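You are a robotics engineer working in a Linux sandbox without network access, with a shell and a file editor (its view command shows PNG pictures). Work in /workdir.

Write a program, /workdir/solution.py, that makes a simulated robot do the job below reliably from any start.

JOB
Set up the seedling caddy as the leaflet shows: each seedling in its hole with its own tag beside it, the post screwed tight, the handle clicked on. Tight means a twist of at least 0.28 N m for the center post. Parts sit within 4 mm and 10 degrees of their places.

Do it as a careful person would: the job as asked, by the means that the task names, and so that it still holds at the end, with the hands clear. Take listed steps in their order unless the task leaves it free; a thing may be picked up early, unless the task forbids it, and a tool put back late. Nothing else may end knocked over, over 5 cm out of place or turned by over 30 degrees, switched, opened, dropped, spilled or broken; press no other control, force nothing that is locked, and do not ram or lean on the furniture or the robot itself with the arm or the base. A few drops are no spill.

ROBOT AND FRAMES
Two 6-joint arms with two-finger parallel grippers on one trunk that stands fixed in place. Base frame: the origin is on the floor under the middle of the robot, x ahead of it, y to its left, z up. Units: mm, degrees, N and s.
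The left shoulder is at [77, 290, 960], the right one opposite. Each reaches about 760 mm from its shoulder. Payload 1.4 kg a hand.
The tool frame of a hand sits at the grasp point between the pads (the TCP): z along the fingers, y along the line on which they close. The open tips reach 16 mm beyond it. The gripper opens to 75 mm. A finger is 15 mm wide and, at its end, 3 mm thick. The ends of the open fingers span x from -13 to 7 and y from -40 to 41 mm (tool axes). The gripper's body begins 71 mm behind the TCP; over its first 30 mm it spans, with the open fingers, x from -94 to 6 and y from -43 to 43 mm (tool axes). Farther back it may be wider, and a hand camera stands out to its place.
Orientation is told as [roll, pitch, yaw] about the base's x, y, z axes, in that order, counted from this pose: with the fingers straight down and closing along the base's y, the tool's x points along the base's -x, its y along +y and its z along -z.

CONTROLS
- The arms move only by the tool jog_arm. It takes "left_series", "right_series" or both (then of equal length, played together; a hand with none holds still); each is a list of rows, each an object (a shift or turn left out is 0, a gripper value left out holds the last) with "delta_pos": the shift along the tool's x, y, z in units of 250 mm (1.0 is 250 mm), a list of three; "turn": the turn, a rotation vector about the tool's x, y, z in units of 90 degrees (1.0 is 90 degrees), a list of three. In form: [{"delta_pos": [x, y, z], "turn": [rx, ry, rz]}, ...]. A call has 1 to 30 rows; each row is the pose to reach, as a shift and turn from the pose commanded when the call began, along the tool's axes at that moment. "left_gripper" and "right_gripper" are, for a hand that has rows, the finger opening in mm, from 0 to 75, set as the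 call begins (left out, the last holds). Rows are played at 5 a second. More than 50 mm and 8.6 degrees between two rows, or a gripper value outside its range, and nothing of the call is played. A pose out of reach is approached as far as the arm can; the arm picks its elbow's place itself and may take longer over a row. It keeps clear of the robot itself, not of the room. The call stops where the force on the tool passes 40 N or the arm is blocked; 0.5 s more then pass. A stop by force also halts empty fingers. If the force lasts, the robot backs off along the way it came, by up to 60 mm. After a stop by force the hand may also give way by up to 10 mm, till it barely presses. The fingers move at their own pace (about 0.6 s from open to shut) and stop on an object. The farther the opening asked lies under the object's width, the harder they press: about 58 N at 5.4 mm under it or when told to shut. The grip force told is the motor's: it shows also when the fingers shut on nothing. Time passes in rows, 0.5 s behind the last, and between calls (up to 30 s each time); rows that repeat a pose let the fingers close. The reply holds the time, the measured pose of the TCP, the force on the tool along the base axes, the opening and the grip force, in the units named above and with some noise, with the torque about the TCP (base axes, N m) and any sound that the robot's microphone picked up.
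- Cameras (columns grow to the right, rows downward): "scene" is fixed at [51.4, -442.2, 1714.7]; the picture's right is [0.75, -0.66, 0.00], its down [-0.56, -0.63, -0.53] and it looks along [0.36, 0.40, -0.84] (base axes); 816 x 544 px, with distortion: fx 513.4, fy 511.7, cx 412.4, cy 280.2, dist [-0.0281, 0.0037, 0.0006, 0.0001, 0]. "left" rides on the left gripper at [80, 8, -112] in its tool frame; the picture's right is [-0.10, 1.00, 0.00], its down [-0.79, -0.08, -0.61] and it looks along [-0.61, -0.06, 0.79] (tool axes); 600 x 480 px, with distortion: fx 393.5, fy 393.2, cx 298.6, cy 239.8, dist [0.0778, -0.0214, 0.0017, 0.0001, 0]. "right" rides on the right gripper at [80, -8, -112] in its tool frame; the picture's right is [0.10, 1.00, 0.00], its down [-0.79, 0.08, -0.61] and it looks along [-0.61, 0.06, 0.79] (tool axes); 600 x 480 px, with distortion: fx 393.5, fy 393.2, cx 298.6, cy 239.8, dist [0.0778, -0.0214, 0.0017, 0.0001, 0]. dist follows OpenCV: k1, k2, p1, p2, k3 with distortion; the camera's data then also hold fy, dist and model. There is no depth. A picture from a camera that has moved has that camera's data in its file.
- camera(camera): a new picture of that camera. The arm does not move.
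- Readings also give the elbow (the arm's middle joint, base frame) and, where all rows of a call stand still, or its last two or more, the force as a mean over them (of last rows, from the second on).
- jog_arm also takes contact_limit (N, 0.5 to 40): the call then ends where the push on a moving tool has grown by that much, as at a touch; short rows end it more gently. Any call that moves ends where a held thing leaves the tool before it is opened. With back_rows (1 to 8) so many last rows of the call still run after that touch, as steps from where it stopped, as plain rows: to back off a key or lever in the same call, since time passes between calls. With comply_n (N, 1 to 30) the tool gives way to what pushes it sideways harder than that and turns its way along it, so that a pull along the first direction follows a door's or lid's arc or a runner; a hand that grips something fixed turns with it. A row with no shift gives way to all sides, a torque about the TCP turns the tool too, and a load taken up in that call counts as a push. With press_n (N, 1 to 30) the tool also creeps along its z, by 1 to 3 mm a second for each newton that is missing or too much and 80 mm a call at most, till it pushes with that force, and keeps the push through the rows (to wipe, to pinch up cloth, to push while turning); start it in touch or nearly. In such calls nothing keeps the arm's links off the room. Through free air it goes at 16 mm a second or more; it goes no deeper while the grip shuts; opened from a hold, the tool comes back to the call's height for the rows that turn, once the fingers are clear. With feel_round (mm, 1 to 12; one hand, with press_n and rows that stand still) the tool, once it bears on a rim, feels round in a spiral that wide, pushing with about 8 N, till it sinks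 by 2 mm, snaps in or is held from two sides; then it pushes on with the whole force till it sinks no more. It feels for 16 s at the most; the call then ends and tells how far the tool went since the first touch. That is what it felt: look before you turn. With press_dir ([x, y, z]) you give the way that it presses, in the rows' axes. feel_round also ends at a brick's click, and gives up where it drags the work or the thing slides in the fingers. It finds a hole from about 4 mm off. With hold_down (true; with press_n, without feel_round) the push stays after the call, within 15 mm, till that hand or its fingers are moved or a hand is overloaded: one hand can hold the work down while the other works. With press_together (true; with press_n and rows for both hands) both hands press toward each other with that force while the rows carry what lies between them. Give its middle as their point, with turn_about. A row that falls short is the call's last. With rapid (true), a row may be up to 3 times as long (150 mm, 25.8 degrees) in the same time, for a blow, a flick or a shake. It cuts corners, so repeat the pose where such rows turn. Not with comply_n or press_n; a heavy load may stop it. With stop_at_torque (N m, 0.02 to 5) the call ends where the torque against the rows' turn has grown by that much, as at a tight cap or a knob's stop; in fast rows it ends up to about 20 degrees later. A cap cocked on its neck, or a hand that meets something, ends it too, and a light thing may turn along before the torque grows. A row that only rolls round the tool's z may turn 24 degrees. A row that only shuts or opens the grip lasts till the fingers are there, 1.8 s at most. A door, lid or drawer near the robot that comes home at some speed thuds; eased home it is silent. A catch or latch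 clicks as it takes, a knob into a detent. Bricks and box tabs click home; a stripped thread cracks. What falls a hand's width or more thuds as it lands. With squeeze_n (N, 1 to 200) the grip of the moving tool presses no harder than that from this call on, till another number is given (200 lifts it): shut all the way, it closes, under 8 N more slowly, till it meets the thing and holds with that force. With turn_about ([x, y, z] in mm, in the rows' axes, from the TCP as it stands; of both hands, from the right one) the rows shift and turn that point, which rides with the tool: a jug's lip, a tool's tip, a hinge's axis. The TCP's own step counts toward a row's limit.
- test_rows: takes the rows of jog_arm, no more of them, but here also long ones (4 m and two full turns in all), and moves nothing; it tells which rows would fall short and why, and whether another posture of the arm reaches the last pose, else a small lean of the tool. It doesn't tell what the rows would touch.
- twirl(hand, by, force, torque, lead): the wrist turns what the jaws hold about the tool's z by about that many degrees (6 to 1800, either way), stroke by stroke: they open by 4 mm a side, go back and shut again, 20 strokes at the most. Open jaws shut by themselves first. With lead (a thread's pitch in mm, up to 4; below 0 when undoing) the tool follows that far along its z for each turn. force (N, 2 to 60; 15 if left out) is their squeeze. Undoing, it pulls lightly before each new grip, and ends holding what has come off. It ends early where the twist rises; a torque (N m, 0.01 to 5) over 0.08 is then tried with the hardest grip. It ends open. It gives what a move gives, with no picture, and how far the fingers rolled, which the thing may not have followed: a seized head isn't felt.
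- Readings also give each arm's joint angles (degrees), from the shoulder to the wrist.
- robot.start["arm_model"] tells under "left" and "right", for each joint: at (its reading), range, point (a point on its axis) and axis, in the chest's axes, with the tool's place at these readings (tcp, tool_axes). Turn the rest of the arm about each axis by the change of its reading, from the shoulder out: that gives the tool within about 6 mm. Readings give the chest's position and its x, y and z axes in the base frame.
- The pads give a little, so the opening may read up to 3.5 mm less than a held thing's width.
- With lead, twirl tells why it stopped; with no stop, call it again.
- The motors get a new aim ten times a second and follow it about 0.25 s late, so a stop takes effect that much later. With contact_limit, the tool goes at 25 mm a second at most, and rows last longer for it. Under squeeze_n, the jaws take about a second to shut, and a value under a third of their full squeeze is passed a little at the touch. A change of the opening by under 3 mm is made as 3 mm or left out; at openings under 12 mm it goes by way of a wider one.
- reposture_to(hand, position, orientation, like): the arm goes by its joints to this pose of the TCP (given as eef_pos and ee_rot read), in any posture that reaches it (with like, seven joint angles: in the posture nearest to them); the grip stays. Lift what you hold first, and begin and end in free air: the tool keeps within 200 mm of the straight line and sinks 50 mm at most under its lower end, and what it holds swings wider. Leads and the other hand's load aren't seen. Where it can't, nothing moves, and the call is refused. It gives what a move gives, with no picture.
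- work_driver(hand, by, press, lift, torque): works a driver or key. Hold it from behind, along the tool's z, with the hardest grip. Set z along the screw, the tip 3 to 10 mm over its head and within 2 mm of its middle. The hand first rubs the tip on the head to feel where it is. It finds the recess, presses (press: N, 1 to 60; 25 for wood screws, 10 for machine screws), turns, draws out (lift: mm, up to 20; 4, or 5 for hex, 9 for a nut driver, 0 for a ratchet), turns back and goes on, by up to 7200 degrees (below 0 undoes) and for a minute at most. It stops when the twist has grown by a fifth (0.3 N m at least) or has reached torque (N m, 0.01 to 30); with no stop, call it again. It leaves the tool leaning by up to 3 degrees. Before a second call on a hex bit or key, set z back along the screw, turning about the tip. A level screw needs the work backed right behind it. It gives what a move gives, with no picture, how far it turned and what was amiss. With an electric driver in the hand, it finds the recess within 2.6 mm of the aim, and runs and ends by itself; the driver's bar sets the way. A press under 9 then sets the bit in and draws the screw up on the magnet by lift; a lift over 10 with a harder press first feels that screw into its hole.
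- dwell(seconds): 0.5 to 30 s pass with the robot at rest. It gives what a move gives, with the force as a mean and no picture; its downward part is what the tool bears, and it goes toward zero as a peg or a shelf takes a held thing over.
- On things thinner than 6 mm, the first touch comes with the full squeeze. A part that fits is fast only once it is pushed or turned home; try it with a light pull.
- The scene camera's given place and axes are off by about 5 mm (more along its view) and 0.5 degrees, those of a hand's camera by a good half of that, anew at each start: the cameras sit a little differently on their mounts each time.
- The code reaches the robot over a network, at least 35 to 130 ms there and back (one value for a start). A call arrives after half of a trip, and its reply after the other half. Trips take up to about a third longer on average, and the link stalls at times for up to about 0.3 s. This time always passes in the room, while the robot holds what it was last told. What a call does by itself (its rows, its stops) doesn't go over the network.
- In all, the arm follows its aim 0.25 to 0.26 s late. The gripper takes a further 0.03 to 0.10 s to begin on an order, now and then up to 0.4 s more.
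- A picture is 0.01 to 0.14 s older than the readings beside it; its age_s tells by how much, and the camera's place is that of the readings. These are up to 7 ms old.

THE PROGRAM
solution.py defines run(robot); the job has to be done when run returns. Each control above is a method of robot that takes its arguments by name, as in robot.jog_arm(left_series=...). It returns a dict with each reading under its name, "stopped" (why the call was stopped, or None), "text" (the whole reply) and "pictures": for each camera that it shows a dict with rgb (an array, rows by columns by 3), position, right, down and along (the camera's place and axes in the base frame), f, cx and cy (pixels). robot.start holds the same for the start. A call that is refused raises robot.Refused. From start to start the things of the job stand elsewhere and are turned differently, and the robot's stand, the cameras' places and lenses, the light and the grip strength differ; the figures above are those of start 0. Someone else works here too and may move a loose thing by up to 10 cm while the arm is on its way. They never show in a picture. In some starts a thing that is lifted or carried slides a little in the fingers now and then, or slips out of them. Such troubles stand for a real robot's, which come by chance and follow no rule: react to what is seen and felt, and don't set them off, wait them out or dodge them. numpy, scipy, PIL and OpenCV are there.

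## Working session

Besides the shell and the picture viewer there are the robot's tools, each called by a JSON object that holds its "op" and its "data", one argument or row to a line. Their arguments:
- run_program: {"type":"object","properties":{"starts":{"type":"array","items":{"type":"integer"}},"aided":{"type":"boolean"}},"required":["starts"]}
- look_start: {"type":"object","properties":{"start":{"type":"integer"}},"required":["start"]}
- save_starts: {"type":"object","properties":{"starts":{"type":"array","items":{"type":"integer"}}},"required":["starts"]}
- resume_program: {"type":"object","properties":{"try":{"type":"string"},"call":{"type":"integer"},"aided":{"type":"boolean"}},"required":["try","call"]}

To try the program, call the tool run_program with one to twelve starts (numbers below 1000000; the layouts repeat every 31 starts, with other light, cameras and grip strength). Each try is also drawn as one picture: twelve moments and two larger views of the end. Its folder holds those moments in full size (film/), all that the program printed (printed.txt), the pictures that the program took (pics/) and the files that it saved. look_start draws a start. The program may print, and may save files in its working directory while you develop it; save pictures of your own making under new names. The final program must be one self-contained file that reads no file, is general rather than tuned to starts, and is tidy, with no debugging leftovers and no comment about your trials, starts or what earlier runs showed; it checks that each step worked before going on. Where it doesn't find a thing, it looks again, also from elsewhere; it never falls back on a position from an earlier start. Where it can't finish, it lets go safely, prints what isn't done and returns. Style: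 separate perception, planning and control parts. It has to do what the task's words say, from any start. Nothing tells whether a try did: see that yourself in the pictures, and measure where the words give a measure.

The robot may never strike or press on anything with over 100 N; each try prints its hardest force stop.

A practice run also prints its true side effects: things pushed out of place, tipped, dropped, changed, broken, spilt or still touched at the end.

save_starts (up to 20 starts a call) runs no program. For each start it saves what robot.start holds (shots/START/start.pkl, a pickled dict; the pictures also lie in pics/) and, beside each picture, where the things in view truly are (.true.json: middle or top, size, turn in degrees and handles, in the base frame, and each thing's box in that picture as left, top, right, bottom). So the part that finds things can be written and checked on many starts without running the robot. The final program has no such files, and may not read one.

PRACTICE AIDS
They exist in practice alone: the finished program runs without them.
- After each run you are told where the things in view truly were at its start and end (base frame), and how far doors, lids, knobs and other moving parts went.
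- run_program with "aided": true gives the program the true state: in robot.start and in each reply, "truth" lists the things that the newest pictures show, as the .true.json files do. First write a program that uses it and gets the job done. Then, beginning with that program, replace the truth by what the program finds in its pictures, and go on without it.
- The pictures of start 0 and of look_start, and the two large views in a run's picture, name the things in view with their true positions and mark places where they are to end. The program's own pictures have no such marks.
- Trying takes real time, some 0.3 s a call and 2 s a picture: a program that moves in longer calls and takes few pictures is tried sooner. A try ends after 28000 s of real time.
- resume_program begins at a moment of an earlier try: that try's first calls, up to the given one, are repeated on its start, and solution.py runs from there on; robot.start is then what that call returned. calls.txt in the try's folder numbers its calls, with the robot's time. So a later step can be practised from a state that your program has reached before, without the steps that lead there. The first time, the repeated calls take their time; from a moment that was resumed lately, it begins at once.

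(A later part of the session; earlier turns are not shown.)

{"op": "run_program", "data": {
  "starts": [63,92,86,69,64,74,72,68,83,76,80,84],
  "aided": true
}}

```text
start 63: the program ran to its end; ended at 2234 s after 1099 calls; force stops 0; side effects: none; picture: runs/030_start63/film.png
truly, at the start (base frame, mm): cup plate middle [594.0, 429.0, 764.0], turned -15.0 degrees; collard seedling middle [599.0, -110.0, 794.0], turned -100.0 degrees; collard tag middle [409.0, -280.0, 778.0], turned -90.0 degrees; kohlrabi seedling middle [473.0, -118.0, 794.0], turned 106.0 degrees; kohlrabi tag middle [359.0, -280.0, 778.0], turned -90.0 degrees; mustard seedling middle [599.0, -195.0, 795.0], turned -88.0 degrees; mustard tag middle [359.0, -110.0, 778.0], turned -90.0 degrees; mustard seedling middle [473.0, -307.0, 795.0], turned 134.0 degrees; mustard tag middle [409.0, -195.0, 778.0], turned -90.0 degrees; collard seedling middle [527.0, -216.0, 794.0], turned -170.0 degrees; collard tag middle [409.0, -110.0, 778.0], turned -90.0 degrees; kohlrabi seedling middle [577.0, -422.0, 764.0], turned 5.0 degrees; kohlrabi tag middle [359.0, -195.0, 778.0], turned -90.0 degrees; center post middle [356.0, 272.0, 762.0], turned -4.0 degrees; carry handle middle [376.0, 344.0, 761.0], turned -178.0 degrees; caddy board middle [494.0, 80.0, 754.0], turned -90.0 degrees
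truly, at the end (base frame, mm): cup plate middle [515.0, 78.0, 783.0], turned -90.0 degrees; collard seedling middle [473.0, 160.0, 798.0], turned -28.0 degrees; collard tag middle [603.0, 78.0, 808.0], turned -90.0 degrees; kohlrabi seedling middle [471.0, 79.0, 798.0], turned 124.0 degrees; kohlrabi tag middle [602.0, -2.0, 808.0], turned -90.0 degrees; mustard seedling middle [565.0, 174.0, 806.0], turned -4.0 degrees; mustard tag middle [601.0, 158.0, 808.0], turned -92.0 degrees; mustard seedling middle [471.0, -1.0, 799.0], turned 151.0 degrees; mustard tag middle [430.0, -1.0, 808.0], turned -90.0 degrees; collard seedling middle [559.0, 77.0, 798.0], turned -109.0 degrees; collard tag middle [431.0, 159.0, 808.0], turned -91.0 degrees; kohlrabi seedling middle [556.0, -1.0, 798.0], turned 110.0 degrees; kohlrabi tag middle [430.0, 79.0, 808.0], turned -89.0 degrees; center post middle [515.0, 79.0, 851.0], turned -132.0 degrees; carry handle middle [515.0, 79.0, 911.0], turned 88.0 degrees
62 po:33/49 po:34/49 se:38/76 DOUBT collard tag,collard tag
 pic 346 c1086 L 0.7s 16 PlPoSeSeSeSeSeTaTaTaHa | pl:152/187 se:21/50 DOUBT collard tag
 pic 347 c1088 L 0.5s 16 PlPoSeSeSeSeSeTaTaTaTaTaHa | pl:156/175 
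Trouble: there is no way to bring the mustard seedling to its place
 pic 348 c1094 L 0.6s 16 PlPoSeSeSeSeSeSeTaTaTaTaHa | pl:140/158 DOUBT collard tag,collard tag
 pic 349 c1096 L 0.6s 16 PlPoSeSeSeSeSeTaTaTaHa | pl:156/184 DOUBT collard tag
 pic 350 c1098 L 0.5s 16 PlPoSeSeSeSeSeTaTaTaTaTaHa | pl:158/171 
Trouble: there is no way to bring the mustard seedling to its place
FAILED check the caddy
    plate seen [ 0.77 -2.23 30.05] yaw -0.3 tilt 0.2 true [ 1. -2. 33.] yaw -90.0 tilt 0 err [-0.24 -0.23  0.55]
    post seen [ 1.28 -1.09 47.88] yaw -140.0 tilt 0.3 true [  1.  -1. 101.] yaw -132.0 tilt 0 err [ 0.25 -0.35 -0.12]
    kohlrabi seedling seen [-42.56  -2.12   4.25] yaw 13.9 tilt 0.1 true [-43.  -1.  48.] yaw 124.0 tilt 0 err [ 0.4  -1.02  0.25]
    collard seedling seen [-42.65  79.4    4.5 ] yaw 74.3 tilt 0.3 true [-41.  80.  48.] yaw -28.0 tilt 0 err [-1.44 -0.7   0.5 ]
    mustard seedling UNSEEN [44.88 66.65 16.64] yaw 26.6 tilt 35.9 true [51. 94. 56.] yaw -4.0 tilt 37 err [ 2.37 -3.01 -3.7 ]
    collard seedling seen [44.07 -3.04  4.42] yaw 60.5 tilt 0.3 true [45. -3. 48.] yaw -109.0 tilt 0 err [-0.71  0.    0.42]
    kohlrabi seedling seen [ 42.29 -82.15   4.16] yaw 164.6 tilt 0.4 true [ 42. -81.  48.] yaw 110.0 tilt 0 err [ 0.23 -0.87  0.15]
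    mustard seedling seen [-43.07 -81.86   4.06] yaw 14.6 tilt 0.3 true [-43. -81.  49.] yaw 151.0 tilt 0 err [-0.17 -0.65 -0.94]
    mustard tag seen [84.41 76.4  30.23] yaw -1.5 tilt 1.9 true [87. 78. 58.] yaw -92.0 tilt 0 err [-1.66 -1.57  0.21]
    kohlrabi tag UNSEEN [ 84.19 -82.15  30.89] yaw -0.9 tilt 6.0 true [ 88. -82.  58.] yaw -90.0 tilt 6 err [-0.87 -0.17  0.73]
    kohlrabi tag seen [-84.6   -2.13  30.74] yaw 1.5 tilt 0.2 true [-84.  -1.  58.] yaw -89.0 tilt 0 err [-0.51 -1.08  0.74]
    collard tag seen [84.99 -2.77 30.68] yaw -0.5 tilt 6.3 true [89. -2. 58.] yaw -90.0 tilt 6 err [-0.95 -0.8   0.51]
    mustard tag seen [-83.49 -82.02  29.68] yaw 1.0 tilt 1.0 true [-84. -81.  58.] yaw -90.0 tilt 0 err [ 0.67 -0.58 -0.33]
    collard tag seen [-83.55  77.58  30.68] yaw -1.0 tilt 0.1 true [-83.  79.  58.] yaw -91.0 tilt 0 err [-0.57 -1.46  0.68]
    handle seen [ -0.85  -2.43 142.68] yaw 177.1 tilt 0.5 true [  1.  -1. 161.] yaw 88.0 tilt 0 err [-1.7  -1.35  0.16]
END t=2234 real 2844

start 92: the program ran to its end; ended at 496 s after 241 calls; force stops 0; side effects: none; picture: runs/030_start92/film.png
truly, at the start (base frame, mm): cup plate middle [494.0, 365.0, 764.0], turned -90.0 degrees; collard seedling middle [549.0, -110.0, 794.0], turned -100.0 degrees; collard tag middle [359.0, -280.0, 778.0], turned -90.0 degrees; kohlrabi seedling middle [471.0, -89.0, 794.0], turned 145.0 degrees; kohlrabi tag middle [309.0, -280.0, 778.0], turned -90.0 degrees; mustard seedling middle [549.0, -195.0, 795.0], turned -88.0 degrees; mustard tag middle [309.0, -110.0, 778.0], turned -90.0 degrees; mustard seedling middle [407.0, -306.0, 795.0], turned 83.0 degrees; mustard tag middle [359.0, -195.0, 778.0], turned -90.0 degrees; collard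 seedling middle [422.0, -186.0, 794.0], turned -77.0 degrees; collard tag middle [359.0, -110.0, 778.0], turned -90.0 degrees; kohlrabi seedling middle [505.0, -403.0, 763.0], turned -17.0 degrees; kohlrabi tag middle [309.0, -195.0, 778.0], turned -90.0 degrees; center post middle [314.0, 273.0, 762.0], turned 14.0 degrees; carry handle middle [270.0, 366.0, 761.0], turned 83.0 degrees; caddy board middle [444.0, 80.0, 754.0], turned -90.0 degrees
truly, at the end (base frame, mm): cup plate middle [464.0, 80.0, 783.0], turned -91.0 degrees; collard seedling middle [420.0, 160.0, 798.0], turned -112.0 degrees; collard tag middle [359.0, -280.0, 778.0], turned -90.0 degrees; kohlrabi seedling middle [422.0, 80.0, 798.0], turned -125.0 degrees; mustard seedling middle [506.0, 160.0, 799.0], turned -115.0 degrees; mustard tag middle [332.0, 175.0, 751.0], turned -91.0 degrees; mustard seedling middle [420.0, 0.0, 799.0], turned -162.0 degrees; mustard tag middle [359.0, -195.0, 778.0], turned -90.0 degrees; collard seedling middle [508.0, 80.0, 798.0], turned -83.0 degrees; collard tag middle [359.0, -110.0, 778.0], turned -90.0 degrees; kohlrabi seedling middle [506.0, 0.0, 798.0], turned 59.0 degrees; kohlrabi tag middle [309.0, -195.0, 778.0], turned -90.0 degrees; center post middle [314.0, 273.0, 762.0], turned 14.0 degrees; carry handle middle [270.0, 366.0, 761.0], turned 83.0 degrees
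1/51 ta:0/50 
Trouble: there is no way to bring the mustard tag to its place
Trouble: there is no way to bring the mustard tag to its place
Trouble: there is no way to bring the mustard tag to its place
Trouble: there is no way to bring the mustard tag to its place
Trouble: there is no way to bring the mustard tag to its place
Trouble: there is no way to bring the mustard tag to its place
Trouble: there is no way to bring the mustard tag to its place
Trouble: there is no way to bring the mustard tag to its place
FAILED set a mustard tag
    post seen [-96.53 207.69   4.99] yaw 89.2 tilt 87.0 true [-150.  193.   12.] yaw 14.0 tilt 87 err [ 1.98  2.43 -4.28]
    collard seedling seen [-43.01  80.15   3.86] yaw -15.6 tilt 0.2 true [-44.  80.  48.] yaw -112.0 tilt 0 err [ 0.87  0.18 -0.14]
    kohlrabi seedling seen [-40.9   -0.95   3.78] yaw 89.7 tilt 0.3 true [-42.   0.  48.] yaw -125.0 tilt 0 err [ 1.02 -0.74 -0.22]
    plate seen [ 0.35 -0.46 29.99] yaw -0.6 tilt 0.0 true [ 0.  0. 33.] yaw -91.0 tilt 0 err [ 0.35 -0.46  0.49]
    mustard seedling seen [42.85 79.03  3.98] yaw -17.0 tilt 0.2 true [42. 80. 49.] yaw -115.0 tilt 0 err [ 0.8  -0.79 -1.02]
    kohlrabi seedling seen [ 42.02 -80.73   3.95] yaw -150.2 tilt 0.1 true [ 42. -80.  48.] yaw 59.0 tilt 0 err [ 0.1  -0.78 -0.05]
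    collard seedling seen [43.71 -0.42  4.35] yaw -15.9 tilt 0.6 true [44.  0. 48.] yaw -83.0 tilt 0 err [-0.08 -0.06  0.35]
    mustard seedling seen [-43.33 -80.62   3.95] yaw 119.2 tilt 0.2 true [-44. -80.  49.] yaw -162.0 tilt 0 err [ 0.53 -0.7  -1.05]
    kohlrabi tag UNSEEN [-154.91 -359.95   -0.29] yaw -0.1 tilt 0.2 true [-155. -360.   28.] yaw -90.0 tilt 0 err [ 0.17  0.06 -0.29]
    mustard tag UNSEEN [-103.81 -274.95    0.28] yaw 179.7 tilt 0.7 true [-105. -275.   28.] yaw -90.0 tilt 0 err [0.93 0.27 0.28]
    collard tag UNSEEN [-104.36 -189.96    0.22] yaw 0.1 tilt 0.3 true [-105. -190.   28.] yaw -90.0 tilt 0 err [0.49 0.02 0.21]
    kohlrabi tag UNSEEN [-153.92 -274.73   -0.15] yaw 0.2 tilt 0.2 true [-155. -275.   28.] yaw -90.0 tilt 0 err [ 1.05  0.21 -0.15]
    collard tag UNSEEN [-103.66 -359.95    0.15] yaw 0.1 tilt 0.3 true [-105. -360.   28.] yaw -90.0 tilt 0 err [ 1.22 -0.04  0.14]
    handle UNSEEN [-211.45  288.     12.49] yaw -8.3 tilt 99.7 true [-194.  286.   11.] yaw 83.0 tilt 102 err [ 0.64 -0.11 -1.62]
    mustard tag seen [-160.75   94.19    2.18] yaw -176.6 tilt 85.8 true [-132.   95.    1.] yaw -91.0 tilt 90 err [-0.83 -1.39  3.22]
END t=496 real 565

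start 86: the program ran to its end; ended at 2238 s after 1117 calls; force stops 0; side effects: none; picture: runs/030_start86/film.png
truly, at the start (base frame, mm): cup plate middle [594.0, 365.0, 764.0], turned -90.0 degrees; collard seedling middle [649.0, -110.0, 794.0], turned -100.0 degrees; collard tag middle [459.0, -280.0, 778.0], turned -90.0 degrees; kohlrabi seedling middle [504.0, -91.0, 794.0], turned 77.0 degrees; kohlrabi tag middle [409.0, -280.0, 778.0], turned -90.0 degrees; mustard seedling middle [667.0, -222.0, 795.0], turned -101.0 degrees; mustard tag middle [409.0, -110.0, 778.0], turned -90.0 degrees; mustard seedling middle [522.0, -318.0, 795.0], turned 36.0 degrees; mustard tag middle [459.0, -195.0, 778.0], turned -90.0 degrees; collard seedling middle [532.0, -204.0, 794.0], turned 145.0 degrees; collard tag middle [459.0, -110.0, 778.0], turned -90.0 degrees; kohlrabi seedling middle [662.0, -419.0, 764.0], turned 179.0 degrees; kohlrabi tag middle [409.0, -195.0, 778.0], turned -90.0 degrees; center post middle [398.0, 301.0, 762.0], turned -128.0 degrees; carry handle middle [367.0, 446.0, 760.0], turned 52.0 degrees; caddy board middle [544.0, 80.0, 754.0], turned -90.0 degrees
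truly, at the end (base frame, mm): cup plate middle [523.0, 80.0, 783.0], turned -89.0 degrees; collard seedling middle [649.0, -110.0, 794.0], turned -100.0 degrees; collard tag middle [459.0, -280.0, 778.0], turned -90.0 degrees; kohlrabi seedling middle [504.0, -91.0, 794.0], turned 77.0 degrees; kohlrabi tag middle [409.0, -280.0, 778.0], turned -90.0 degrees; mustard seedling middle [480.0, -1.0, 799.0], turned -91.0 degrees; mustard tag middle [409.0, -110.0, 778.0], turned -90.0 degrees; mustard seedling middle [564.0, 159.0, 799.0], turned 49.0 degrees; mustard tag middle [459.0, -195.0, 778.0], turned -90.0 degrees; collard seedling middle [564.0, 81.0, 798.0], turned 79.0 degrees; collard tag middle [459.0, -110.0, 778.0], turned -90.0 degrees; kohlrabi seedling middle [576.0, 16.0, 806.0], turned -30.0 degrees; kohlrabi tag middle [409.0, -195.0, 778.0], turned -90.0 degrees; center post middle [398.0, 301.0, 762.0], turned -128.0 degrees; carry handle middle [367.0, 446.0, 760.0], turned 52.0 degrees
abi seedling
 pic 453 c1104 L 0.7s 16 PoPlSeSe | pl:131/135 DOUBT kohlrabi seedling
 pic 454 c1106 L 0.2s 16 PoHa |  DOUBT kohlrabi seedling
 pic 455 c1108 L 0.7s 16 PlSeSe | pl:114/119 DOUBT kohlrabi seedling
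 pic 456 c1110 L 0.3s 16 PlSeSe | pl:25/25 DOUBT kohlrabi seedling
 pic 457 c1112 L 0.1s 16  |  DOUBT kohlrabi seedling
 pic 458 c1114 L 0.1s 16  |  DOUBT kohlrabi seedling
 pic 459 c1116 L 0.1s 16 Ha |  DOUBT kohlrabi seedling
Trouble: the seedling is not to be seen
FAILED set a kohlrabi seedling
    post UNSEEN [-198.57  180.92    6.72] yaw -173.2 tilt 86.8 true [-166.  221.   12.] yaw -128.0 tilt 86 err [ 0.79  1.   -2.28]
    plate UNSEEN [-41.12  -0.9   30.06] yaw 0.9 tilt 0.0 true [-41.   0.  33.] yaw -89.0 tilt 0 err [-0.13 -0.9   0.56]
    collard seedling UNSEEN [  86.22 -190.42   -0.24] yaw 6.5 tilt 0.3 true [  85. -190.   44.] yaw -100.0 tilt 0 err [ 1.35 -0.26 -0.24]
    collard seedling UNSEEN [ 0.71 -0.92  4.29] yaw -58.6 tilt 0.3 true [ 0.  1. 48.] yaw 79.0 tilt 0 err [ 0.75 -1.7   0.28]
    kohlrabi seedling UNSEEN [ -59.87 -171.98   -0.31] yaw 9.5 tilt 0.3 true [ -60. -171.   44.] yaw 77.0 tilt 0 err [ 0.33 -1.01 -0.31]
    mustard seedling UNSEEN [ 0.3  78.37  4.29] yaw 16.5 tilt 0.4 true [ 0. 79. 49.] yaw 49.0 tilt 0 err [ 0.35 -0.31 -0.71]
    kohlrabi seedling UNSEEN [ -7.44 -83.61   1.89] yaw -133.2 tilt 4.7 true [ 12. -64.  56.] yaw -30.0 tilt 44 err [-17.78 -22.78 -10.26]
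    kohlrabi tag UNSEEN [-155.55 -359.73    0.49] yaw 0.4 tilt 0.6 true [-155. -360.   28.] yaw -90.0 tilt 0 err [-0.25  0.24  0.49]
    kohlrabi tag UNSEEN [-154.09 -274.84   -0.03] yaw -0.4 tilt 0.2 true [-155. -275.   28.] yaw -90.0 tilt 0 err [ 0.83  0.15 -0.03]
    mustard tag UNSEEN [-150.62 -191.2    -0.89] yaw 0.4 tilt 5.6 true [-155. -190.   28.] yaw -90.0 tilt 0 err [ 1.64 -0.96 -1.03]
    mustard tag UNSEEN [-104.81 -275.47   -0.97] yaw -180.0 tilt 0.7 true [-105. -275.   28.] yaw -90.0 tilt 0 err [-0.05 -0.25 -0.97]
    collard tag UNSEEN [-104.44 -360.38   -0.27] yaw 0.9 tilt 0.7 true [-105. -360.   28.] yaw -90.0 tilt 0 err [ 0.88 -0.5  -0.27]
    mustard seedling UNSEEN [-83.83 -80.38   3.79] yaw 1.7 tilt 0.3 true [-84. -81.  49.] yaw -91.0 tilt 0 err [ 0.25  0.84 -1.21]
    handle seen [-211.42  378.2    13.52] yaw -44.7 tilt 97.0 true [-197.  366.   10.] yaw 52.0 tilt 97 err [0.12 1.01 1.27]
    collard tag UNSEEN [-104.59 -189.38   -0.02] yaw 0.3 tilt 0.7 true [-105. -190.   28.] yaw -90.0 tilt 0 err [ 0.36  0.3  -0.02]
END t=2238 real 2180

start 69: the program ran to its end; ended at 816 s after 392 calls; force stops 0; side effects: none; picture: runs/030_start69/film.png
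truly, at the start (base frame, mm): cup plate middle [557.0, 289.0, 764.0], turned -83.0 degrees; collard seedling middle [660.0, -213.0, 794.0], turned 90.0 degrees; collard tag middle [459.0, -380.0, 778.0], turned -90.0 degrees; kohlrabi seedling middle [554.0, -210.0, 794.0], turned -100.0 degrees; kohlrabi tag middle [409.0, -380.0, 778.0], turned -90.0 degrees; mustard seedling middle [679.0, -339.0, 795.0], turned -70.0 degrees; mustard tag middle [409.0, -210.0, 778.0], turned -90.0 degrees; mustard seedling middle [601.0, -372.0, 795.0], turned -82.0 degrees; mustard tag middle [459.0, -295.0, 778.0], turned -90.0 degrees; collard seedling middle [554.0, -296.0, 794.0], turned -88.0 degrees; collard tag middle [459.0, -210.0, 778.0], turned -90.0 degrees; kohlrabi seedling middle [617.0, -522.0, 764.0], turned -2.0 degrees; kohlrabi tag middle [409.0, -295.0, 778.0], turned -90.0 degrees; center post middle [360.0, 196.0, 757.0], turned -104.0 degrees; carry handle middle [404.0, 364.0, 761.0], turned 94.0 degrees; caddy board middle [544.0, -20.0, 754.0], turned -90.0 degrees
truly, at the end (base frame, mm): cup plate middle [525.0, -23.0, 783.0], turned -90.0 degrees; collard tag middle [610.0, -17.0, 802.0], turned -79.0 degrees; kohlrabi seedling middle [568.0, -102.0, 798.0], turned -57.0 degrees; kohlrabi tag middle [610.0, -103.0, 808.0], turned -89.0 degrees; mustard seedling middle [567.0, 56.0, 799.0], turned -50.0 degrees; mustard seedling middle [481.0, -103.0, 799.0], turned -81.0 degrees; mustard tag middle [607.0, 57.0, 808.0], turned -90.0 degrees; collard seedling middle [576.0, -22.0, 800.0], turned 0.0 degrees; collard tag middle [459.0, -210.0, 778.0], turned -90.0 degrees; kohlrabi seedling middle [481.0, -23.0, 798.0], turned 45.0 degrees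; kohlrabi tag middle [409.0, -295.0, 778.0], turned -90.0 degrees; center post middle [360.0, 196.0, 757.0], turned -104.0 degrees; carry handle middle [404.0, 364.0, 761.0], turned 94.0 degrees
the fingers missed the collard tag
 pic 79 c367 R 0.4s 16 SeSePlSeSeSeTaTaTaSe | pl:180/196 se:26/69 ta:1/23 ta:18/26 
Trouble: there is no way to bring the collard tag to its place
Trouble: there is no way to bring the collard tag to its place
Trouble: there is no way to bring the collard tag to its place
Trouble: there is no way to bring the collard tag to its place
Trouble: there is no way to bring the collard tag to its place
Trouble: there is no way to bring the collard tag to its place
Trouble: there is no way to bring the collard tag to its place
FAILED set a collard tag
    kohlrabi seedling seen [  3.88 -81.38   4.37] yaw 30.2 tilt 0.3 true [  4. -82.  48.] yaw -57.0 tilt 0 err [0.09 0.7  0.37]
    collard seedling seen [-83.07  77.89   4.05] yaw -29.8 tilt 0.1 true [-83.  77.  48.] yaw 63.0 tilt 0 err [-0.11  0.8   0.05]
    plate seen [-39.15  -2.87  29.99] yaw 0.2 tilt 0.1 true [-39.  -3.  33.] yaw -90.0 tilt 0 err [-0.15  0.13  0.49]
    mustard seedling seen [-82.49 -81.81   4.11] yaw -15.0 tilt 0.0 true [-83. -83.  49.] yaw -81.0 tilt 0 err [ 0.49  1.19 -0.89]
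    collard seedling seen [0.53 0.79 5.3 ] yaw 90.7 tilt 18.9 true [12. -2. 50.] yaw 0.0 tilt 23 err [ 2.7   4.34 -3.07]
    kohlrabi seedling seen [-82.94  -2.31   4.06] yaw 164.9 tilt 0.1 true [-83.  -3.  48.] yaw 45.0 tilt 0 err [0.05 0.63 0.06]
    mustard tag UNSEEN [-123.79  -83.01   30.35] yaw -1.4 tilt 0.9 true [-124.  -84.   58.] yaw -90.0 tilt 0 err [0.04 1.42 0.34]
    kohlrabi tag UNSEEN [-155.71 -273.41   -0.22] yaw -0.4 tilt 0.1 true [-155. -275.   28.] yaw -90.0 tilt 0 err [-0.68  1.64 -0.22]
    kohlrabi tag seen [ 45.74 -82.55  30.36] yaw 1.1 tilt 0.5 true [ 46. -83.  58.] yaw -89.0 tilt 0 err [-0.03  0.47  0.36]
    collard tag seen [47.7   7.64 30.89] yaw 30.5 tilt 5.9 true [46.  3. 52.] yaw -79.0 tilt 42 err [2.24 1.79 6.74]
    collard tag UNSEEN [-105.19 -189.39   -0.02] yaw -0.1 tilt 0.8 true [-105. -190.   28.] yaw -90.0 tilt 0 err [ 0.2   0.65 -0.03]
    mustard tag seen [45.41 77.09 30.71] yaw 0.5 tilt 4.9 true [43. 77. 58.] yaw -90.0 tilt 6 err [0.05 0.27 0.61]
    mustard seedling seen [ 2.92 77.04  4.44] yaw 29.8 tilt 0.3 true [ 3. 76. 49.] yaw -50.0 tilt 0 err [ 0.07  0.88 -0.56]
    post UNSEEN [-159.87  245.53    8.29] yaw -59.8 tilt 90.6 true [-204.  216.    7.] yaw -104.0 tilt 97 err [ 0.59 -0.69  0.75]
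    handle UNSEEN [-177.69  382.67   14.99] yaw -2.4 tilt 104.0 true [-160.  384.   11.] yaw 94.0 tilt 104 err [ 0.2  -0.15 -0.47]
END t=816 real 1046

start 64: the program ran to its end; ended at 1371 s after 719 calls; force stops 0; side effects: none; picture: runs/030_start64/film.png
truly, at the start (base frame, mm): cup plate middle [564.0, 384.0, 764.0], turned -90.0 degrees; collard seedling middle [649.0, -110.0, 794.0], turned -100.0 degrees; kohlrabi seedling middle [569.0, -92.0, 794.0], turned 113.0 degrees; kohlrabi tag middle [409.0, -280.0, 778.0], turned -90.0 degrees; mustard seedling middle [673.0, -206.0, 795.0], turned -93.0 degrees; mustard tag middle [409.0, -110.0, 778.0], turned -90.0 degrees; mustard seedling middle [568.0, -295.0, 795.0], turned -122.0 degrees; mustard tag middle [459.0, -195.0, 778.0], turned -90.0 degrees; collard seedling middle [510.0, -188.0, 794.0], turned 27.0 degrees; collard tag middle [459.0, -110.0, 778.0], turned -90.0 degrees; kohlrabi seedling middle [672.0, -314.0, 794.0], turned -126.0 degrees; kohlrabi tag middle [409.0, -195.0, 778.0], turned -90.0 degrees; center post middle [430.0, 305.0, 762.0], turned -77.0 degrees; carry handle middle [349.0, 442.0, 751.0], turned 91.0 degrees; caddy board middle [544.0, 80.0, 754.0], turned -90.0 degrees; green drip tray middle [564.0, 80.0, 780.0], turned -90.0 degrees
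truly, at the end (base frame, mm): cup plate middle [523.0, 80.0, 783.0], turned -90.0 degrees; collard seedling middle [481.0, 159.0, 798.0], turned -61.0 degrees; collard tag middle [608.0, 84.0, 800.0], turned -88.0 degrees; kohlrabi seedling middle [480.0, 79.0, 798.0], turned 158.0 degrees; kohlrabi tag middle [609.0, 1.0, 808.0], turned -89.0 degrees; mustard seedling middle [565.0, 161.0, 799.0], turned -143.0 degrees; mustard tag middle [608.0, 161.0, 808.0], turned -90.0 degrees; mustard seedling middle [480.0, 0.0, 799.0], turned -77.0 degrees; mustard tag middle [459.0, -195.0, 778.0], turned -90.0 degrees; collard seedling middle [565.0, 80.0, 798.0], turned 92.0 degrees; collard tag middle [459.0, -110.0, 778.0], turned -90.0 degrees; kohlrabi seedling middle [565.0, 0.0, 798.0], turned -156.0 degrees; center post middle [430.0, 305.0, 762.0], turned -77.0 degrees; carry handle middle [349.0, 442.0, 751.0], turned 91.0 degrees
pic 223 c704 R 0.1s 16  |  DOUBT collard tag
 pic 224 c706 R 0.5s 16 SePlSeSeSeSeSeTaTa | pl:40/44 DOUBT collard tag
 pic 225 c708 R 1.0s 16 SePlSeSeSeSeSeTaTaTaTa | pl:125/137 ta:15/32 ta:16/32 DOUBT collard tag
 pic 226 c710 R 0.3s 16 SePlSeSeSeSeSeTaTaTaTaTa | pl:170/184 DOUBT collard tag
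 pic 227 c712 R 0.3s 16 SePlSeSeSeSeSeTaTaTaPo | pl:161/181 DOUBT collard tag
 pic 228 c714 R 0.3s 16 SePlSeSeSeSeSeTaTaTa | pl:201/212 
 pic 229 c718 L 0.3s 16 SePlSeSeSeSeSeTaTa | pl:34/38 ta:18/31 ta:18/31 
Trouble: the collard tag is not where it was
FAILED set a collard tag
    collard seedling seen [-82.69  79.9    4.01] yaw 44.7 tilt 0.5 true [-83.  79.  48.] yaw -61.0 tilt 0 err [0.63 0.63 0.  ]
    plate seen [-40.43   0.16  30.1 ] yaw 0.5 tilt 0.1 true [-41.   0.  33.] yaw -90.0 tilt 0 err [0.57 0.16 0.6 ]
    kohlrabi seedling seen [  3.03 -79.38   3.66] yaw -30.1 tilt 0.2 true [  1. -80.  48.] yaw -156.0 tilt 0 err [ 2.18  0.53 -0.34]
    mustard seedling seen [-82.96 -79.45   3.67] yaw 45.7 tilt 0.3 true [-84. -80.  49.] yaw -77.0 tilt 0 err [ 1.29  0.59 -1.33]
    kohlrabi seedling seen [-82.36  -0.93   3.81] yaw 44.8 tilt 0.2 true [-84.  -1.  48.] yaw 158.0 tilt 0 err [ 1.68  0.21 -0.19]
    mustard seedling seen [ 2.15 81.47  4.03] yaw -43.9 tilt 0.3 true [ 1. 81. 49.] yaw -143.0 tilt 0 err [ 1.39  0.53 -0.97]
    collard seedling seen [2.91 0.06 4.32] yaw 61.2 tilt 1.0 true [ 1.  0. 48.] yaw 92.0 tilt 1 err [1.15 0.1  0.32]
    mustard tag seen [44.32 81.49 29.65] yaw -0.1 tilt 0.5 true [44. 81. 58.] yaw -90.0 tilt 0 err [ 0.56  0.54 -0.35]
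    kohlrabi tag seen [ 45.38 -78.46  29.56] yaw 1.8 tilt 0.9 true [ 45. -79.  58.] yaw -89.0 tilt 0 err [ 0.78  0.3  -0.45]
    kohlrabi tag UNSEEN [-154.77 -274.5     0.13] yaw -0.6 tilt 1.5 true [-105. -275.   28.] yaw -90.0 tilt 0 err [-49.09   0.7    0.12]
    collard tag UNSEEN [37.99  0.61 28.26] yaw 6.5 tilt 3.9 true [44.  4. 50.] yaw -88.0 tilt 47 err [-4.27 -4.19  6.2 ]
    mustard tag UNSEEN [-104.2  -274.29   -0.65] yaw 179.5 tilt 1.4 true [-105. -275.   28.] yaw -90.0 tilt 0 err [ 0.14  0.85 -0.66]
    collard tag UNSEEN [-102.   -189.56   -0.6 ] yaw 0.8 tilt 1.4 true [-105. -190.   28.] yaw -90.0 tilt 0 err [ 2.35  0.24 -0.61]
    post UNSEEN [-117.24  179.78    3.  ] yaw -5.4 tilt 85.7 true [-134.  225.   12.] yaw -77.0 tilt 87 err [ 4.84  6.27 -5.06]
    handle UNSEEN [-230.96  363.23    0.79] yaw -2.3 tilt 105.1 true [-215.  362.    1.] yaw 91.0 tilt 104 err [ 1.88  1.46 -5.02]
END t=1371 real 1466

start 74: the program ran to its end; ended at 1874 s after 1030 calls; force stops 0; side effects: none; picture: runs/030_start74/film.png
truly, at the start (base frame, mm): cup plate middle [594.0, 315.0, 764.0], turned -90.0 degrees; collard seedling middle [649.0, -161.0, 794.0], turned -100.0 degrees; collard tag middle [459.0, -330.0, 778.0], turned -90.0 degrees; kohlrabi seedling middle [520.0, -171.0, 794.0], turned 87.0 degrees; kohlrabi tag middle [409.0, -330.0, 778.0], turned -90.0 degrees; mustard seedling middle [646.0, -264.0, 795.0], turned 37.0 degrees; mustard tag middle [409.0, -160.0, 778.0], turned -90.0 degrees; mustard seedling middle [560.0, -365.0, 795.0], turned 147.0 degrees; mustard tag middle [459.0, -245.0, 778.0], turned -90.0 degrees; collard seedling middle [554.0, -246.0, 794.0], turned -88.0 degrees; collard tag middle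 [459.0, -160.0, 778.0], turned -90.0 degrees; kohlrabi seedling middle [665.0, -364.0, 794.0], turned -97.0 degrees; kohlrabi tag middle [409.0, -245.0, 778.0], turned -90.0 degrees; center post middle [412.0, 262.0, 762.0], turned -177.0 degrees; carry handle middle [388.0, 401.0, 761.0], turned -4.0 degrees; caddy board middle [544.0, 30.0, 754.0], turned -90.0 degrees
truly, at the end (base frame, mm): cup plate middle [521.0, 32.0, 783.0], turned -91.0 degrees; collard seedling middle [649.0, -161.0, 794.0], turned -100.0 degrees; collard tag middle [459.0, -330.0, 778.0], turned -90.0 degrees; kohlrabi seedling middle [520.0, -171.0, 794.0], turned 87.0 degrees; kohlrabi tag middle [409.0, -330.0, 778.0], turned -90.0 degrees; mustard seedling middle [563.0, 112.0, 799.0], turned 42.0 degrees; mustard tag middle [409.0, -160.0, 778.0], turned -90.0 degrees; mustard seedling middle [503.0, -357.0, 795.0], turned 150.0 degrees; mustard tag middle [459.0, -245.0, 778.0], turned -90.0 degrees; collard seedling middle [563.0, 31.0, 798.0], turned 15.0 degrees; collard tag middle [459.0, -160.0, 778.0], turned -90.0 degrees; kohlrabi seedling middle [575.0, -37.0, 806.0], turned -24.0 degrees; kohlrabi tag middle [409.0, -245.0, 778.0], turned -90.0 degrees; center post middle [412.0, 262.0, 762.0], turned -177.0 degrees; carry handle middle [388.0, 401.0, 761.0], turned -4.0 degrees
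dling
 pic 433 c1015 R 0.6s 16 PoPlSeSeHa | pl:191/198 DOUBT kohlrabi seedling
 pic 434 c1017 R 0.3s 16 PoHa |  DOUBT kohlrabi seedling
 pic 435 c1021 L 0.4s 16 PoPlSeSeHa | pl:25/25 DOUBT kohlrabi seedling
 pic 436 c1023 L 0.2s 16 PlSeSe | pl:19/19 DOUBT kohlrabi seedling
 pic 437 c1025 L 0.1s 16  |  DOUBT kohlrabi seedling
 pic 438 c1027 L 0.1s 16  |  DOUBT kohlrabi seedling
 pic 439 c1029 L 0.1s 16 Ha |  DOUBT kohlrabi seedling
Trouble: the seedling is not to be seen
FAILED set a kohlrabi seedling
    post UNSEEN [-205.06  231.      5.85] yaw -104.2 tilt 85.7 true [-152.  232.   12.] yaw -177.0 tilt 86 err [-0.24  0.7  -2.18]
    collard seedling UNSEEN [  85.63 -190.06   -0.53] yaw 0.7 tilt 0.2 true [  85. -191.   44.] yaw -100.0 tilt 0 err [ 0.76  0.91 -0.53]
    plate UNSEEN [-43.85   2.18  30.01] yaw -0.5 tilt 0.0 true [-43.   2.  33.] yaw -91.0 tilt 0 err [-0.85  0.18  0.51]
    kohlrabi seedling UNSEEN [ 16.24 -87.02   9.06] yaw 75.6 tilt 7.3 true [ 11. -67.  56.] yaw -24.0 tilt 40 err [ 10.75 -19.23  -3.3 ]
    mustard seedling UNSEEN [-1.12 82.09  3.82] yaw 12.2 tilt 0.2 true [-1. 82. 49.] yaw 42.0 tilt 0 err [-0.05 -0.   -1.18]
    collard seedling UNSEEN [-0.63  1.22  3.73] yaw 105.4 tilt 0.3 true [-1.  1. 48.] yaw 15.0 tilt 0 err [ 0.18  0.25 -0.27]
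    kohlrabi seedling UNSEEN [ -43.5  -201.26   -0.92] yaw -0.7 tilt 0.2 true [ -44. -201.   44.] yaw 87.0 tilt 0 err [ 0.47 -0.07 -0.92]
    mustard tag UNSEEN [-153.21 -189.84   -1.02] yaw 0.7 tilt 3.2 true [-155. -190.   28.] yaw -90.0 tilt 0 err [ 0.26  0.5  -1.06]
    kohlrabi tag UNSEEN [-154.21 -274.25    0.56] yaw 0.3 tilt 0.8 true [-155. -275.   28.] yaw -90.0 tilt 0 err [0.42 0.71 0.56]
    collard tag UNSEEN [-104.73 -359.17    0.2 ] yaw -0.0 tilt 1.0 true [-105. -360.   28.] yaw -90.0 tilt 0 err [0.76 0.84 0.2 ]
    kohlrabi tag UNSEEN [-154.36 -358.89    0.33] yaw 0.3 tilt 0.6 true [-155. -360.   28.] yaw -90.0 tilt 0 err [0.38 0.99 0.33]
    mustard tag UNSEEN [-106.17 -273.44   -1.63] yaw -1.6 tilt 3.4 true [-105. -275.   28.] yaw -90.0 tilt 0 err [ 0.47  1.62 -1.68]
    collard tag UNSEEN [-103.69 -190.07   -0.79] yaw -179.9 tilt 0.9 true [-105. -190.   28.] yaw -90.0 tilt 0 err [ 0.93 -0.27 -0.8 ]
    handle seen [-173.48  388.19   16.24] yaw -96.0 tilt 104.4 true [-176.  371.   11.] yaw -4.0 tilt 104 err [ 1.45 -0.68  0.64]
    mustard seedling UNSEEN [ -60.32 -386.96   -0.81] yaw 0.4 tilt 0.3 true [ -61. -387.   45.] yaw 150.0 tilt 0 err [ 0.44 -0.04 -1.81]
END t=1874 real 1785

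start 72: the program ran to its end; ended at 1424 s after 664 calls; force stops 0; side effects: none; picture: runs/030_start72/film.png
truly, at the start (base frame, mm): cup plate middle [456.0, 464.0, 761.0], turned -180.0 degrees; collard seedling middle [499.0, -111.0, 794.0], turned -100.0 degrees; collard tag middle [309.0, -280.0, 778.0], turned -90.0 degrees; kohlrabi seedling middle [359.0, -100.0, 794.0], turned -167.0 degrees; kohlrabi tag middle [259.0, -280.0, 778.0], turned -90.0 degrees; mustard seedling middle [499.0, -195.0, 795.0], turned -88.0 degrees; mustard tag middle [259.0, -110.0, 778.0], turned -90.0 degrees; mustard seedling middle [381.0, -278.0, 795.0], turned -158.0 degrees; mustard tag middle [309.0, -195.0, 778.0], turned -90.0 degrees; collard seedling middle [360.0, -195.0, 794.0], turned -82.0 degrees; collard tag middle [309.0, -110.0, 778.0], turned -90.0 degrees; kohlrabi seedling middle [509.0, -299.0, 794.0], turned 32.0 degrees; kohlrabi tag middle [259.0, -195.0, 778.0], turned -90.0 degrees; center post middle [269.0, 290.0, 803.0], turned -90.0 degrees; carry handle middle [240.0, 376.0, 761.0], turned -62.0 degrees; green drip tray middle [414.0, 80.0, 780.0], turned -90.0 degrees
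truly, at the end (base frame, mm): cup plate middle [415.0, 82.0, 783.0], turned 90.0 degrees; collard seedling middle [371.0, 161.0, 798.0], turned -102.0 degrees; collard tag middle [498.0, 83.0, 808.0], turned -90.0 degrees; kohlrabi seedling middle [372.0, 83.0, 798.0], turned -163.0 degrees; kohlrabi tag middle [500.0, 3.0, 808.0], turned -90.0 degrees; mustard seedling middle [456.0, 161.0, 799.0], turned -123.0 degrees; mustard tag middle [499.0, 162.0, 808.0], turned -90.0 degrees; mustard seedling middle [374.0, 2.0, 799.0], turned 129.0 degrees; mustard tag middle [330.0, 2.0, 808.0], turned -89.0 degrees; collard seedling middle [457.0, 83.0, 798.0], turned -133.0 degrees; collard tag middle [332.0, 162.0, 808.0], turned -90.0 degrees; kohlrabi seedling middle [459.0, 3.0, 798.0], turned -94.0 degrees; kohlrabi tag middle [328.0, 82.0, 808.0], turned -90.0 degrees; center post middle [415.0, 82.0, 851.0], turned 93.0 degrees; carry handle middle [415.0, 82.0, 911.0], turned 88.0 degrees; dosing cup middle [604.0, -680.0, 925.0], turned -90.0 degrees
aSe | pl:85/152 pl:83/153 ta:68/76 
    width 37.5 21.1 [-0.33 -0.73  0.93  0.61  2.25 -0.12]
   held mustard tag seen [-90.73 -80.51  66.25] yaw 180.0 tilt 6.6 true [-86. -79.  93.] yaw -91.0 tilt 5 err [-7.8  -0.49  1.07]
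 pic 133 c655 R 0.5s 16 PoSePlSeSeSeSeTaTaTaTaTaTaHaSe | pl:138/156 ta:69/77 
     peck [0. 0.] [ 0.12  0.62 -8.05] [0.2, 0.5, 0.7]
     down [0.53 0.85 0.41] [0.6, 0.0, 1.2]
 pic 134 c663 R 0.5s 16 PoSePlSeSeSeSeTaTaTaTaTaTaHaSe | pl:157/165 
   after mustard tag seen [-93.03 -77.79  31.16] yaw 179.0 tilt 0.6 true [-84. -78.  58.] yaw -89.0 tilt 0 err [-9.09  0.51  1.16]
MARK s19 call 663
    post seen [-5.69  2.33 48.48] yaw -132.0 tilt 0.3 true [  1.   2. 101.] yaw 93.0 tilt 0 err [-6.45  0.12  0.48]
    kohlrabi seedling seen [-49.07   3.79   4.56] yaw -14.4 tilt 0.3 true [-42.   3.  48.] yaw -163.0 tilt 0 err [-7.08  1.02  0.56]
    plate seen [-7.21  2.62 30.71] yaw 0.4 tilt 0.3 true [ 1.  2. 33.] yaw 90.0 tilt 0 err [-8.23  0.63  1.21]
    collard seedling seen [-49.66  82.95   3.88] yaw 0.6 tilt 0.3 true [-43.  81.  48.] yaw -102.0 tilt 0 err [-6.88  2.08 -0.12]
    kohlrabi seedling seen [ 38.49 -75.91   4.49] yaw -134.5 tilt 0.3 true [ 45. -77.  48.] yaw -94.0 tilt 0 err [-6.61  1.32  0.49]
    mustard seedling seen [34.23 81.9   4.65] yaw -44.7 tilt 0.5 true [42. 81. 49.] yaw -123.0 tilt 0 err [-7.74  1.3  -0.36]
    collard seedling seen [35.64  4.11  4.75] yaw -59.6 tilt 0.3 true [43.  3. 48.] yaw -133.0 tilt 0 err [-7.19  1.23  0.75]
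    collard tag seen [79.45  3.94 29.8 ] yaw 0.5 tilt 4.8 true [84.  3. 58.] yaw -90.0 tilt 6 err [-6.88  0.98 -0.3 ]
    kohlrabi tag seen [ 77.19 -76.49  31.61] yaw 1.0 tilt 0.8 true [ 86. -77.  58.] yaw -90.0 tilt 0 err [-8.42  0.59  1.61]
    kohlrabi tag seen [-91.53   2.63  30.68] yaw 0.4 tilt 6.1 true [-86.   2.  58.] yaw -90.0 tilt 6 err [-8.53  0.78  0.52]
    mustard tag seen [77.67 82.27 30.08] yaw 0.8 tilt 0.7 true [85. 82. 58.] yaw -90.0 tilt 0 err [-7.47  0.56  0.08]
    mustard tag seen [-93.03 -77.79  31.16] yaw 179.0 tilt 0.6 true [-84. -78.  58.] yaw -89.0 tilt 0 err [-9.09  0.51  1.16]
    collard tag seen [-92.93  83.11  29.62] yaw 0.6 tilt 6.0 true [-82.  82.  58.] yaw -90.0 tilt 6 err [-7.99  1.33 -0.54]
    handle seen [ -8.45   1.3  143.38] yaw 177.4 tilt 1.1 true [  1.   2. 161.] yaw 88.0 tilt 0 err [-9.14 -0.57  0.85]
    mustard seedling seen [-47.63 -78.24   4.74] yaw -74.6 tilt 0.8 true [-40. -78.  49.] yaw 129.0 tilt 0 err [-8.09  0.15 -0.26]
END t=1424 real 2051

start 68: the program ran to its end; ended at 1528 s after 831 calls; force stops 0; side effects: none; picture: runs/030_start68/film.png
truly, at the start (base frame, mm): cup plate middle [442.0, 510.0, 764.0], turned 176.0 degrees; collard seedling middle [498.0, 6.0, 794.0], turned -37.0 degrees; collard tag middle [309.0, -180.0, 778.0], turned -90.0 degrees; kohlrabi seedling middle [404.0, -10.0, 794.0], turned -100.0 degrees; kohlrabi tag middle [259.0, -180.0, 778.0], turned -90.0 degrees; mustard seedling middle [497.0, -78.0, 795.0], turned 27.0 degrees; mustard tag middle [259.0, -10.0, 778.0], turned -90.0 degrees; mustard seedling middle [374.0, -215.0, 795.0], turned 98.0 degrees; mustard tag middle [309.0, -95.0, 778.0], turned -90.0 degrees; collard seedling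 middle [375.0, -129.0, 794.0], turned -14.0 degrees; collard tag middle [309.0, -10.0, 778.0], turned -90.0 degrees; kohlrabi seedling middle [506.0, -210.0, 794.0], turned 25.0 degrees; kohlrabi tag middle [259.0, -95.0, 778.0], turned -90.0 degrees; center post middle [257.0, 441.0, 762.0], turned 115.0 degrees; carry handle middle [254.0, 570.0, 761.0], turned -37.0 degrees; green drip tray middle [414.0, 180.0, 780.0], turned -90.0 degrees
truly, at the end (base frame, mm): cup plate middle [415.0, 172.0, 783.0], turned 90.0 degrees; collard seedling middle [371.0, 252.0, 798.0], turned 85.0 degrees; collard tag middle [499.0, 172.0, 808.0], turned -90.0 degrees; kohlrabi seedling middle [372.0, 171.0, 798.0], turned -151.0 degrees; kohlrabi tag middle [500.0, 92.0, 808.0], turned -90.0 degrees; mustard seedling middle [457.0, 254.0, 799.0], turned 74.0 degrees; mustard tag middle [499.0, 252.0, 808.0], turned -90.0 degrees; mustard seedling middle [373.0, 91.0, 799.0], turned -161.0 degrees; mustard tag middle [330.0, 91.0, 808.0], turned -90.0 degrees; collard seedling middle [459.0, 173.0, 798.0], turned 53.0 degrees; collard tag middle [329.0, 251.0, 808.0], turned -90.0 degrees; kohlrabi seedling middle [459.0, 93.0, 798.0], turned 93.0 degrees; kohlrabi tag middle [329.0, 171.0, 808.0], turned -90.0 degrees; center post middle [259.0, 434.0, 762.0], turned -163.0 degrees; carry handle middle [254.0, 570.0, 761.0], turned -37.0 degrees; dosing cup middle [604.0, -580.0, 925.0], turned -90.0 degrees
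1.16  3.12] [1.3, 3.0, 5.7]
     peck [-4.   -2.25] [ 1.59 -4.48  7.34] [-1.4, 0.9, 6.7]
     peck [-5.74  2.78] [-5.36  1.24  0.66] [1.1, 2.7, 4.9]
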